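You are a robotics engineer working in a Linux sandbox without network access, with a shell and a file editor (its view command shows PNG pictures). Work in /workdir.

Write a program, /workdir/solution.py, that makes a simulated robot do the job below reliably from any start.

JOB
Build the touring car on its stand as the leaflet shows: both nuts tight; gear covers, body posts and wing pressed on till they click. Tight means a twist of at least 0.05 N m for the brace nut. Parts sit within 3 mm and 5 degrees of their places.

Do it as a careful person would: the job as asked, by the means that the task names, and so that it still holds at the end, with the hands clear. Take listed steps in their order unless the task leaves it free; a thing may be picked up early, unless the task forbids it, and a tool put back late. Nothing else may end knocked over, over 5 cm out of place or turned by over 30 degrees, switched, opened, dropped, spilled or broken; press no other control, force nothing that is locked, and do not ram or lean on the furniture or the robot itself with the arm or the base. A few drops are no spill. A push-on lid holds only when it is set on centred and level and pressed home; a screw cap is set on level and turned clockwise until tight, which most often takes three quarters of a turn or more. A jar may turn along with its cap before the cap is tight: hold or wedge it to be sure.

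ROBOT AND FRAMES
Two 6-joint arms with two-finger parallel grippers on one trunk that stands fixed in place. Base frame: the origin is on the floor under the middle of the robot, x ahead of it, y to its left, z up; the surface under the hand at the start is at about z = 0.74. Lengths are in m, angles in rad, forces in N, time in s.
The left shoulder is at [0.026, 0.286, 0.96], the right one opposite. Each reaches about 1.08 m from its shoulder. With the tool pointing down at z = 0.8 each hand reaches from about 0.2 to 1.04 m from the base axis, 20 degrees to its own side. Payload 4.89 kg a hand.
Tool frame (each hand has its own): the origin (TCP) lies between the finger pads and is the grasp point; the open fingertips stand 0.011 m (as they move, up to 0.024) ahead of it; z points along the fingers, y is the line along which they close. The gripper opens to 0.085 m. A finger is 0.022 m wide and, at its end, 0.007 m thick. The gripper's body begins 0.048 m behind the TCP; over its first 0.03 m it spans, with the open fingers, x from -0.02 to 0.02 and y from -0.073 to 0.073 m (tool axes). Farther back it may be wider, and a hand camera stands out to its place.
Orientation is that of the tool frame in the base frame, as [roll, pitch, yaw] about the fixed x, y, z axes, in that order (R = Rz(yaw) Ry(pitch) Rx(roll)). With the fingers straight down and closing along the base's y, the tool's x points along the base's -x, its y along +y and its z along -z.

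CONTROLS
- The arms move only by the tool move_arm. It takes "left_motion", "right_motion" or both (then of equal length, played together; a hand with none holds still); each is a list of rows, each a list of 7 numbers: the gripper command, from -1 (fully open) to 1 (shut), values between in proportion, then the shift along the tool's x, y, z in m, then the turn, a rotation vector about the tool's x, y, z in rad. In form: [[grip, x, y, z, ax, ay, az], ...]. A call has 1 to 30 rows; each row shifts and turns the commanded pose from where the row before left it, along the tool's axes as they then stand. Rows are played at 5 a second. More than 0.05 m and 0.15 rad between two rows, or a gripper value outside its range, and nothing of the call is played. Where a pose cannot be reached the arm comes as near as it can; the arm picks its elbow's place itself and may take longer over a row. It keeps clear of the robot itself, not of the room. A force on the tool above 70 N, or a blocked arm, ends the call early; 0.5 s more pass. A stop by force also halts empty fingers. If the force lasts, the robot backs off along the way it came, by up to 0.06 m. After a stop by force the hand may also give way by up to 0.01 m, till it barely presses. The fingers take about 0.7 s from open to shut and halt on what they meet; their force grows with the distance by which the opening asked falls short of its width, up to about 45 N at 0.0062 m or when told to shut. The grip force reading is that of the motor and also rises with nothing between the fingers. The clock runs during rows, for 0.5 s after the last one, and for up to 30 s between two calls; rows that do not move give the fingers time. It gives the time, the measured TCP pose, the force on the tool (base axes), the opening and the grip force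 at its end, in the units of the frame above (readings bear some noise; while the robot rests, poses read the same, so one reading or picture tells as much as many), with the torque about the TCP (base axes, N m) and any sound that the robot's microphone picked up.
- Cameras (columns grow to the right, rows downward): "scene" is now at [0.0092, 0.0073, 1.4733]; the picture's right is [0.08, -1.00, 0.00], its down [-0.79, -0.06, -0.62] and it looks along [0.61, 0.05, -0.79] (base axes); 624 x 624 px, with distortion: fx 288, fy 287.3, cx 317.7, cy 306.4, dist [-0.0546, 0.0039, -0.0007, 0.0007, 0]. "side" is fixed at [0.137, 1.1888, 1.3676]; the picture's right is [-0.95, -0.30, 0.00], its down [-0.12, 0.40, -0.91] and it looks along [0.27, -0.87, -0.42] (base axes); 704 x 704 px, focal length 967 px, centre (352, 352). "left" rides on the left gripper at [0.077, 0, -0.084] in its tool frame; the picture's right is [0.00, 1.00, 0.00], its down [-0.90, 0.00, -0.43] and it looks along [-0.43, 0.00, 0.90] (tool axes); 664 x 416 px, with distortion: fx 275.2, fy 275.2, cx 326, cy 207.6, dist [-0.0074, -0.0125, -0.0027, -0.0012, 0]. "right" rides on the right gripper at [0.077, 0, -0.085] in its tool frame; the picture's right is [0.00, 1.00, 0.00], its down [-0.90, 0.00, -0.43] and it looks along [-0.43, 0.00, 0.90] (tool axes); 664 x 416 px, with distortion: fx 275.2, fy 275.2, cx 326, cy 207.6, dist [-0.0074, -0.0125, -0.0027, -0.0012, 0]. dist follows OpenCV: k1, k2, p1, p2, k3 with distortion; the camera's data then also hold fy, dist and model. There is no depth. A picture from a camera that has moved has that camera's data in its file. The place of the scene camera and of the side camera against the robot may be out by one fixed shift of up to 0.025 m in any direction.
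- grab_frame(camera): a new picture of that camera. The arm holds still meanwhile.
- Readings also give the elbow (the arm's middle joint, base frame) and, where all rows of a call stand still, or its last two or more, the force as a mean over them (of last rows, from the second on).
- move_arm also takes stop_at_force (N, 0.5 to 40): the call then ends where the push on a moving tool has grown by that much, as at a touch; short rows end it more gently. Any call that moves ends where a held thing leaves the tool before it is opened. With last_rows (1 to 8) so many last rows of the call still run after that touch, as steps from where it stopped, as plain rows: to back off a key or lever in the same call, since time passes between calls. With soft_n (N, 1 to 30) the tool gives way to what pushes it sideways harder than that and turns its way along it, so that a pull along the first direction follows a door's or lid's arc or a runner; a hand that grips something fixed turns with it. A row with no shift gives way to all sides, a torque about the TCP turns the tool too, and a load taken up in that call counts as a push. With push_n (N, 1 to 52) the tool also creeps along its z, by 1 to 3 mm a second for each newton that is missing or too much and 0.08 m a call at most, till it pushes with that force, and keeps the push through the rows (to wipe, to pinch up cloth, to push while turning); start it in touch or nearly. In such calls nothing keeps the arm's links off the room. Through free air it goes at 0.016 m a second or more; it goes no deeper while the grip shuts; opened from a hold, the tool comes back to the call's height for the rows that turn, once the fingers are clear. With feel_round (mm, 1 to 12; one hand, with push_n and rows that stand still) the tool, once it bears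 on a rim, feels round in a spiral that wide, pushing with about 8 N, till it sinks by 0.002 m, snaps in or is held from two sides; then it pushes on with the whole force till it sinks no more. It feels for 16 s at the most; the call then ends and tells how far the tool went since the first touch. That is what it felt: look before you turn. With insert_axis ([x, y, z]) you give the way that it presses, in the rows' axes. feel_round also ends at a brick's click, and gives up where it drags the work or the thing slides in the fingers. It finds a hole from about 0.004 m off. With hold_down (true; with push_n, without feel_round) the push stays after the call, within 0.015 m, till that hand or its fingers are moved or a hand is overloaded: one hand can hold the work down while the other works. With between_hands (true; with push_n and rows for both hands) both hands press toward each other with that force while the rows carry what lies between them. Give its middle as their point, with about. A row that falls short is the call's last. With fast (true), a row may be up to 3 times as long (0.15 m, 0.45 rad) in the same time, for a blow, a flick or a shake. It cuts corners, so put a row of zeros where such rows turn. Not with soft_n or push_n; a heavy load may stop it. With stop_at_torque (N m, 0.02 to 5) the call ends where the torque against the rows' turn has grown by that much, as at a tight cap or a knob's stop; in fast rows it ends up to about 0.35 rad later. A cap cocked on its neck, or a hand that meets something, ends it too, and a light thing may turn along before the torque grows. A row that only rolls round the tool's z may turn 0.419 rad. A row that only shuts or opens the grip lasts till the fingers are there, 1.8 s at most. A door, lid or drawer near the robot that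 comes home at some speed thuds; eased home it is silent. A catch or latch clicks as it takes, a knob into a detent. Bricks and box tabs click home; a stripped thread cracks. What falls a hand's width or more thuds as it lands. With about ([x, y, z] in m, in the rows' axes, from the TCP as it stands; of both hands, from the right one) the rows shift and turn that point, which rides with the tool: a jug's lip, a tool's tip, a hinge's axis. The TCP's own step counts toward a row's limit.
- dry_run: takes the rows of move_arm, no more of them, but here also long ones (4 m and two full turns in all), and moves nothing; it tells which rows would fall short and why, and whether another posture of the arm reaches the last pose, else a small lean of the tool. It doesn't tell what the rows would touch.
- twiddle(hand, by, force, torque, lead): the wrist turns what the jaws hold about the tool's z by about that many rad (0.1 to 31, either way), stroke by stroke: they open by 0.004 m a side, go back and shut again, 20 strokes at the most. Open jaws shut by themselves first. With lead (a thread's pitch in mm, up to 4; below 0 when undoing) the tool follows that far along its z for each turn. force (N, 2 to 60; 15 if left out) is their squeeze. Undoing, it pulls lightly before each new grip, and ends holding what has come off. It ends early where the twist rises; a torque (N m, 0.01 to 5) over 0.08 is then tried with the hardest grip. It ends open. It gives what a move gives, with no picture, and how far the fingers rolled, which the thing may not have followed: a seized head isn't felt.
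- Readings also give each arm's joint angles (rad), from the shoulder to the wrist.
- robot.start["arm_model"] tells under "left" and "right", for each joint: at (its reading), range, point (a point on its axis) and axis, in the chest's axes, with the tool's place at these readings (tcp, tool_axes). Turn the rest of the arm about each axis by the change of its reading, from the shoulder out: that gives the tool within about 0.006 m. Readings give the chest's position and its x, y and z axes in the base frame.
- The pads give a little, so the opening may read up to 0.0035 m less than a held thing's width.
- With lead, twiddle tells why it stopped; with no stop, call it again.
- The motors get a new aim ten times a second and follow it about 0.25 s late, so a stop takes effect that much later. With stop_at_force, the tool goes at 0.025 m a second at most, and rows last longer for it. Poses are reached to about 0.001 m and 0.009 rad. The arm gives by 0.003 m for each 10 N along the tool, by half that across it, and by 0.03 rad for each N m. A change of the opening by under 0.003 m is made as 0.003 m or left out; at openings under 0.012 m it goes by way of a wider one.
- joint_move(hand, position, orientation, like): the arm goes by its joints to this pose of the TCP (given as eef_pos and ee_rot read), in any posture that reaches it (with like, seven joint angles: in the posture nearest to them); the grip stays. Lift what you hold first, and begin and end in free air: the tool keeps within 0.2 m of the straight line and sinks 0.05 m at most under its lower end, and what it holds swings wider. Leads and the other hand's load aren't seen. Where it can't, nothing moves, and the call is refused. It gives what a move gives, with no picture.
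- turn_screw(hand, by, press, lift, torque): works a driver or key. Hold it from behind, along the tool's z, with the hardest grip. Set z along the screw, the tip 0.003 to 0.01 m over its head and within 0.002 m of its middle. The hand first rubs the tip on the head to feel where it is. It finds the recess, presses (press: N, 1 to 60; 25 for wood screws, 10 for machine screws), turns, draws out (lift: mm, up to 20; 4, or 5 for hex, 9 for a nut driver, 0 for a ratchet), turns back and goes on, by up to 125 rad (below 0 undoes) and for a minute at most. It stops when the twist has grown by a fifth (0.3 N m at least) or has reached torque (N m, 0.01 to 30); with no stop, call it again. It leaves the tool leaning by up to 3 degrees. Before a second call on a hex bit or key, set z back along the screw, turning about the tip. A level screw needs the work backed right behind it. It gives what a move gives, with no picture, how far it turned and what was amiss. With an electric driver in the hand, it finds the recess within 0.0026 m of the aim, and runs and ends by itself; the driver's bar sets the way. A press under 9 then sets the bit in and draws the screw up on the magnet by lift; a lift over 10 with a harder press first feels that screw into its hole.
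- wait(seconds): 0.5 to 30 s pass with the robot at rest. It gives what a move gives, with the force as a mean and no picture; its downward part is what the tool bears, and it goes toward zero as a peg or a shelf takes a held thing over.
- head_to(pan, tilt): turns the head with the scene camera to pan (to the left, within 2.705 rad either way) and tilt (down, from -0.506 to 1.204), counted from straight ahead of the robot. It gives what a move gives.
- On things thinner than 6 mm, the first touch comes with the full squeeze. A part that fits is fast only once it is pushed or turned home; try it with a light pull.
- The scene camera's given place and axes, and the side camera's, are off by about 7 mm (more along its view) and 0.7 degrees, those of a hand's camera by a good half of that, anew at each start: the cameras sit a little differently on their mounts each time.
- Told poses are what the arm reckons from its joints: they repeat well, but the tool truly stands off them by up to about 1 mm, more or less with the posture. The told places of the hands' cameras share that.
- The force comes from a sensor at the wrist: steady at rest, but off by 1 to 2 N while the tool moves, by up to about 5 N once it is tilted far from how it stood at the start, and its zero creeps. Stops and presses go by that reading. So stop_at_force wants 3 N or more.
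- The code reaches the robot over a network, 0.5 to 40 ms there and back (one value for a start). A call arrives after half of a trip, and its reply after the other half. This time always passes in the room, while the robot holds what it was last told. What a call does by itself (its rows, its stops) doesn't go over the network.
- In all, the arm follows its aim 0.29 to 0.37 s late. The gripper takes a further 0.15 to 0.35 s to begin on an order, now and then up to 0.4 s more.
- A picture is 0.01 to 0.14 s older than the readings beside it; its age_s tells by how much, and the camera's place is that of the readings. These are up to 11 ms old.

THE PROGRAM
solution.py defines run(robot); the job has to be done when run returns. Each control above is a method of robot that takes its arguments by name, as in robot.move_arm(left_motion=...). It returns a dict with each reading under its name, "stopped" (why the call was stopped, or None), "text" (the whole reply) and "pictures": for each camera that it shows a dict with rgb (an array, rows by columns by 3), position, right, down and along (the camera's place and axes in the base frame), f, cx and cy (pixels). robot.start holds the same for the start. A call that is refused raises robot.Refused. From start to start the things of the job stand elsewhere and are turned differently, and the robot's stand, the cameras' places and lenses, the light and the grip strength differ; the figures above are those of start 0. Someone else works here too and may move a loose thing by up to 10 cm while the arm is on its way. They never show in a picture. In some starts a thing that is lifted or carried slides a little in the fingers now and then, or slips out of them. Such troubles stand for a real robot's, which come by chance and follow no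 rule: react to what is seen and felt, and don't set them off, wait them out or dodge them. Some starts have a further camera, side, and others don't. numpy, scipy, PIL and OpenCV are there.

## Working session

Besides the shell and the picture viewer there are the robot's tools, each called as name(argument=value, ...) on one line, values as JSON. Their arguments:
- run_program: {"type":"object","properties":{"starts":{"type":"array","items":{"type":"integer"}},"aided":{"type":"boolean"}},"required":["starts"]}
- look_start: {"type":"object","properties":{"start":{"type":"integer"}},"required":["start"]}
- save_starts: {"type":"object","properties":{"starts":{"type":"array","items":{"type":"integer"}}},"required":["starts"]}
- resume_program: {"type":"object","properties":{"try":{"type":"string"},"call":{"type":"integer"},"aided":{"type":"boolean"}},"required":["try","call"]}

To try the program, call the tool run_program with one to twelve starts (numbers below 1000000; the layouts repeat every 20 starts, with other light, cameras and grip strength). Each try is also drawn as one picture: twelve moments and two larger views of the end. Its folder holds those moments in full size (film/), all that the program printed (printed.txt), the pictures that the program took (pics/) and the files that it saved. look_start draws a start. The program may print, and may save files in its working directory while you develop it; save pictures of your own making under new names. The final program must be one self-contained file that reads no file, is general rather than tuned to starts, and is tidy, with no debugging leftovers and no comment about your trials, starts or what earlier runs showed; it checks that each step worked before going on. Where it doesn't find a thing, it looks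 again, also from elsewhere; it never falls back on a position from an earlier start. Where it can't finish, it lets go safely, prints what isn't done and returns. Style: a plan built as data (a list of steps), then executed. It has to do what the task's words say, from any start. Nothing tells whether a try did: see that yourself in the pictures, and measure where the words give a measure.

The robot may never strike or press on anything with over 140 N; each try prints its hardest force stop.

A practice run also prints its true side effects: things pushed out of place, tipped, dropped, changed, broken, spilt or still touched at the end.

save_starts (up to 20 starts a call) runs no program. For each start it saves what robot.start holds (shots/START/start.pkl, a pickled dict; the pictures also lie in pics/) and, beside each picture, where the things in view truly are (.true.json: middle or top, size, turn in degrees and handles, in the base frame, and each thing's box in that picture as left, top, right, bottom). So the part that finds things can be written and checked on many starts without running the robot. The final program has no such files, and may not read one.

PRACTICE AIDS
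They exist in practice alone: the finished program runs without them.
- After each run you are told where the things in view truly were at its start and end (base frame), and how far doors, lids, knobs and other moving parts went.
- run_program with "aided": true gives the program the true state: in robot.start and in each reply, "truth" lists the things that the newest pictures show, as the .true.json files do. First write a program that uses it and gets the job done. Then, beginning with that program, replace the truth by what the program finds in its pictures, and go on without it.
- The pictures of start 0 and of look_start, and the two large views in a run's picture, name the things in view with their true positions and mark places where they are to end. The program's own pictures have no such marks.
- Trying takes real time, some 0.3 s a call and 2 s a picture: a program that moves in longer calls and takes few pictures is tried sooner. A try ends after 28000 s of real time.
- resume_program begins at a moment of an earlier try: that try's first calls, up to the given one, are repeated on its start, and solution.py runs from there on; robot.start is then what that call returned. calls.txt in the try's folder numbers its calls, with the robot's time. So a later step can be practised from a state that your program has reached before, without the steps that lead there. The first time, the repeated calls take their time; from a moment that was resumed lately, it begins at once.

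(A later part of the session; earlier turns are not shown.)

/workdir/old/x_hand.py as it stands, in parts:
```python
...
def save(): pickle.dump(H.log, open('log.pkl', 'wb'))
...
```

View /workdir/tmp/b.png

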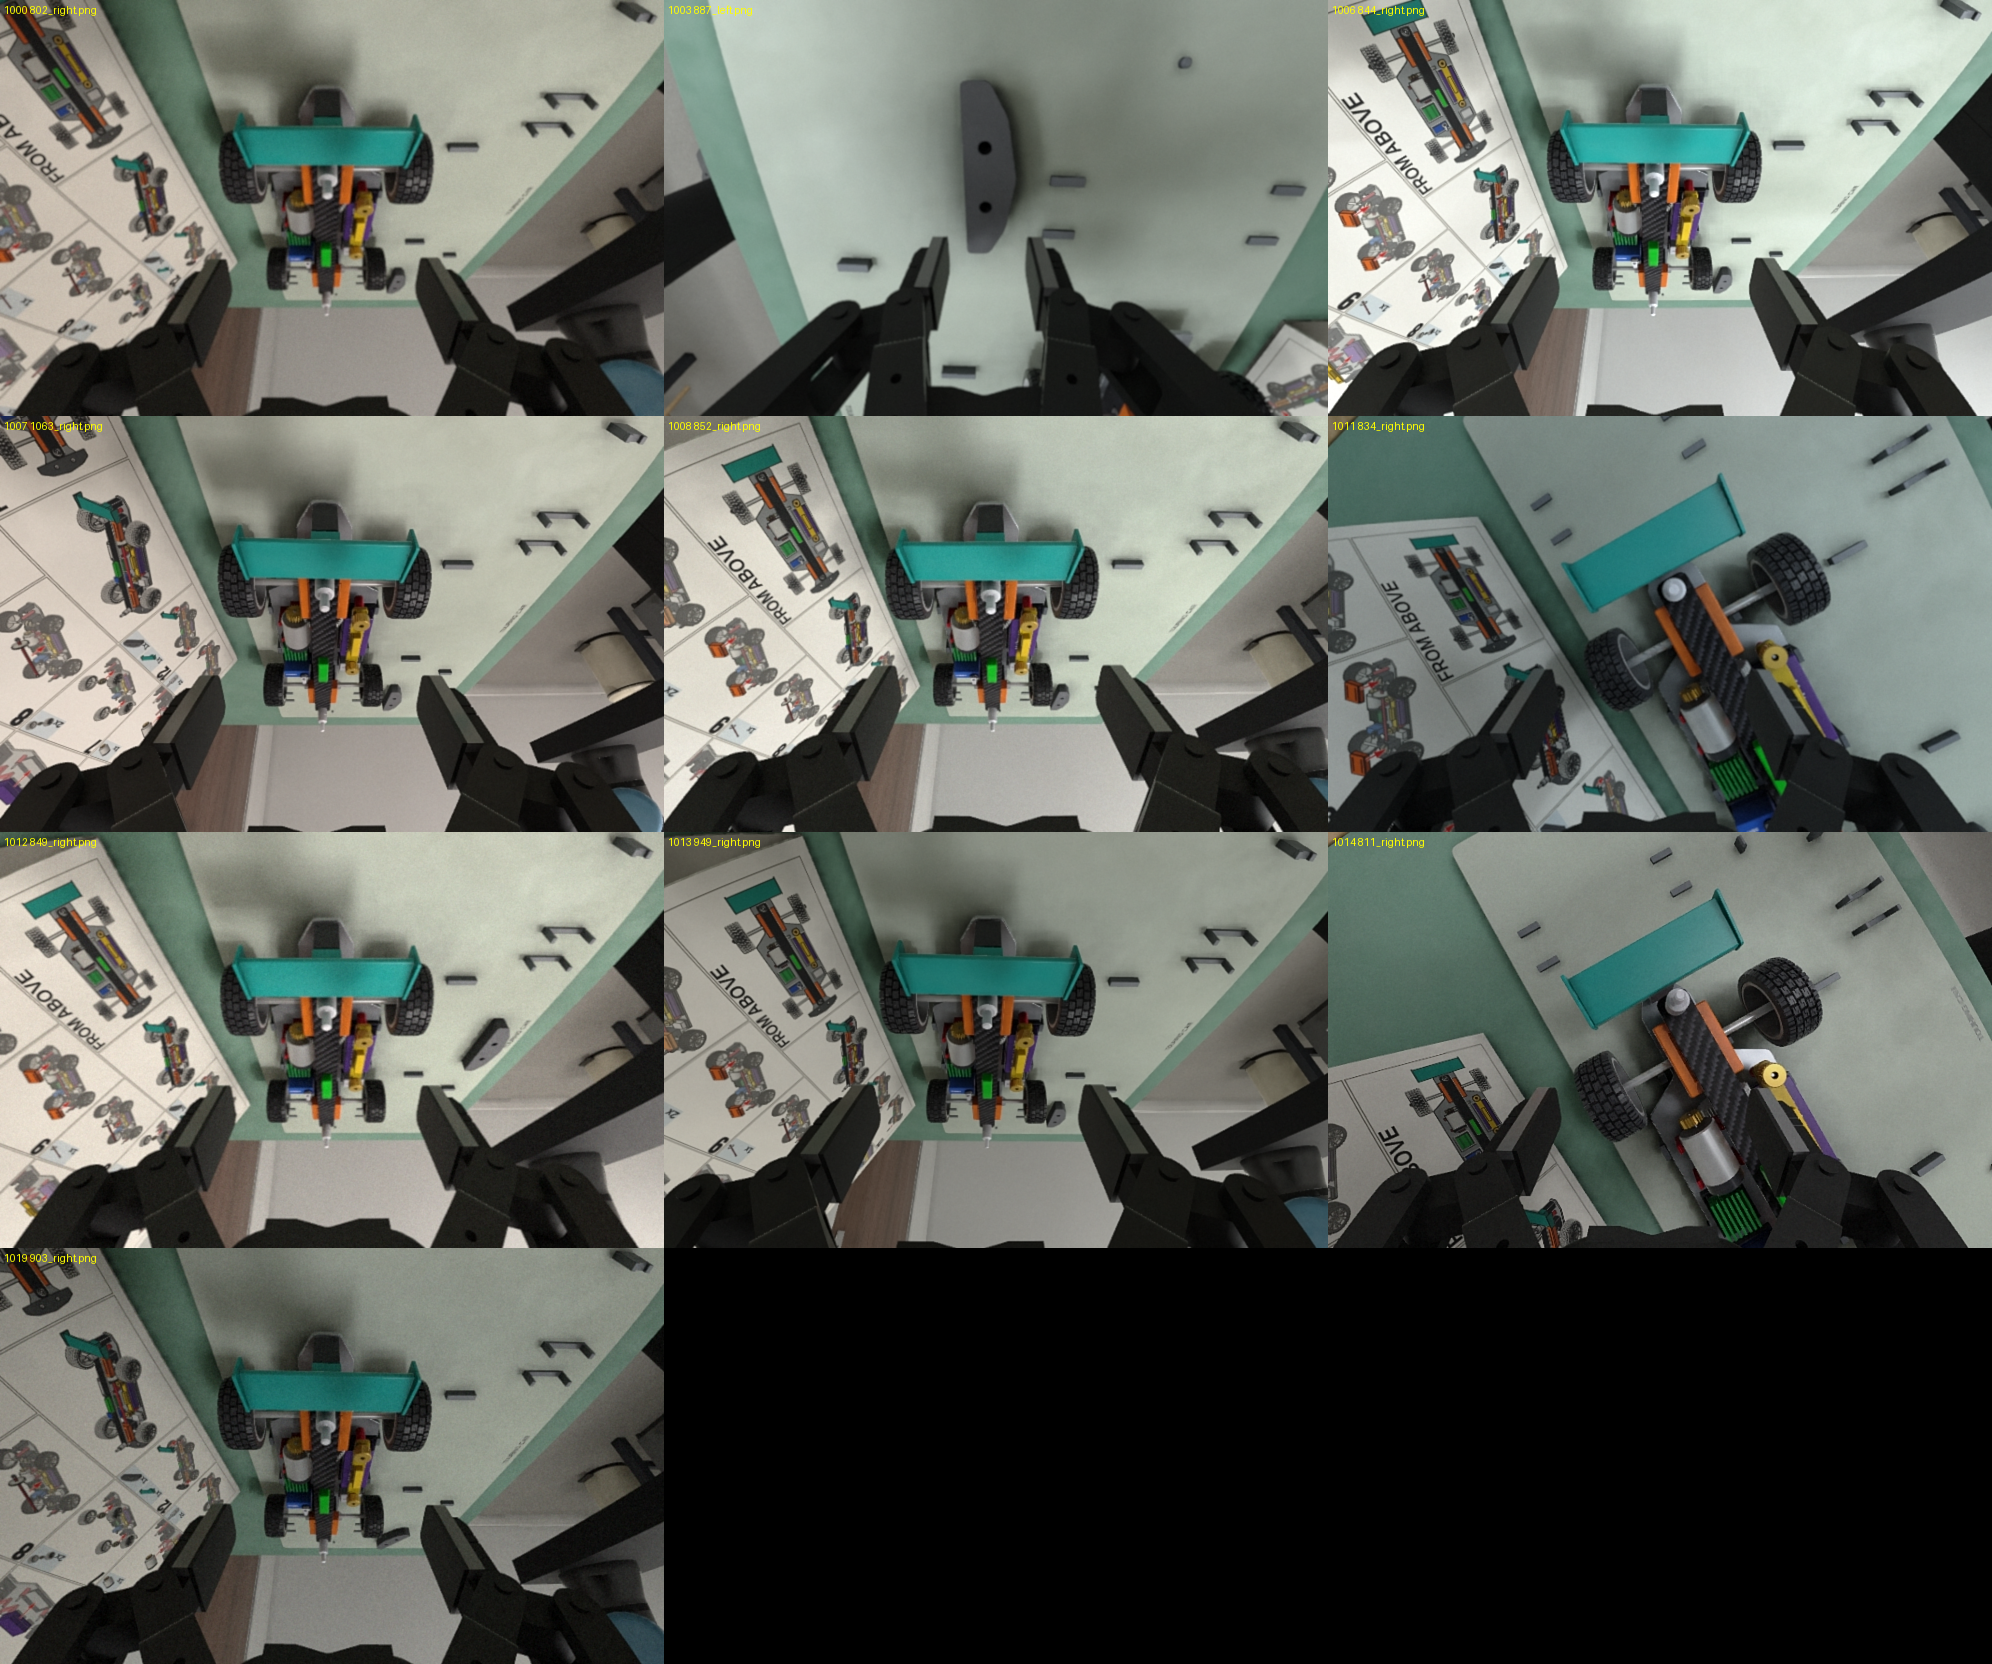

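```bash
cd /workdir && cat runs/031_start1003/printed.txt; python - <<'E'
import glob,os
from PIL import Image
ps=sorted(glob.glob('runs/031_start1003/pics/*_right.png'),key=lambda f:int(os.path.basename(f).split('_')[0]))[-2:]
print(ps)
o=Image.new('RGB',(664*2,416))
for i,p in enumerate(ps): o.paste(Image.open(p).convert('RGB'),(664*i,0))
o.save('tmp/c.png')
E
for d in runs/031_*; do cmp $d/solution.py solution.py && echo "$d same: $(tr '\n' '|' < $d/printed.txt)"; done
```

```text
Trying again: the bumper does not go into its seat.
The car is built.
['runs/031_start1003/pics/853_right.png', 'runs/031_start1003/pics/855_right.png']
runs/031_start1000 same: The car is built.|
runs/031_start1003 same: Trying again: the bumper does not go into its seat.|The car is built.|
runs/031_start1006 same: The car is built.|
runs/031_start1007 same: Trying again: the control slipped out of the fingers.|Trying again: the cover slipped out of the fingers.|Trying again: the wing slipped out of the fingers.|The car is built.|
runs/031_start1008 same: Trying again: the battery slipped out of the fingers.|Trying again: the cover is no longer where it was.|The car is built.|
runs/031_start1011 same: Trying again: the cover slipped out of the fingers.|The car is built.|
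runs/031_start1012 same: Trying again: the control slipped out of the fingers.|The car is built.|
runs/031_start1013 same: Trying again: the brace slipped out of the fingers.|Trying again: the brace is no longer where it was.|Trying again: the fingers did not close well on the nut.|The car is built.|
runs/031_start1014 same: The car is built.|
runs/031_start1019 same: Trying again: the control is no longer where it was.|Trying again: the fingers did not close well on the post.|The car is built.|
```

View /workdir/tmp/c.png

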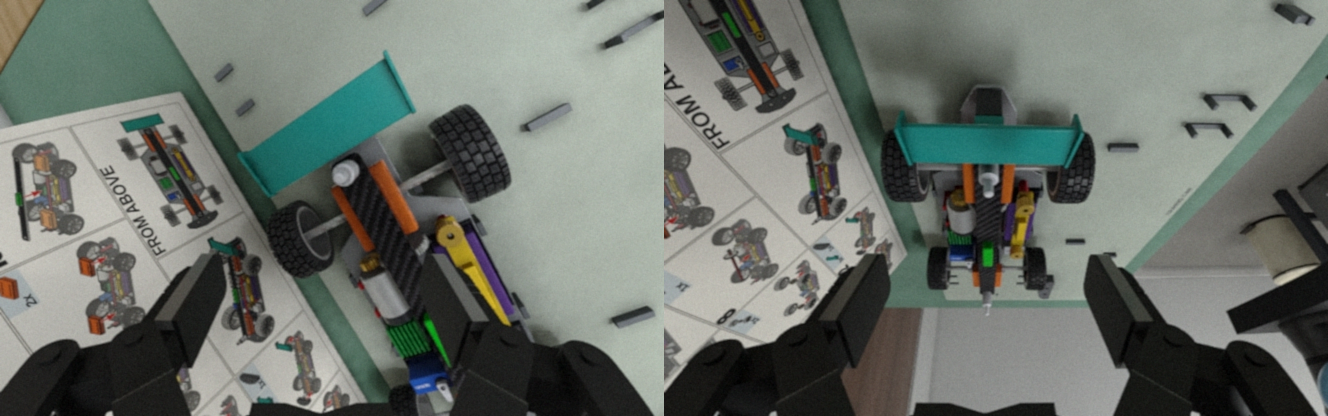

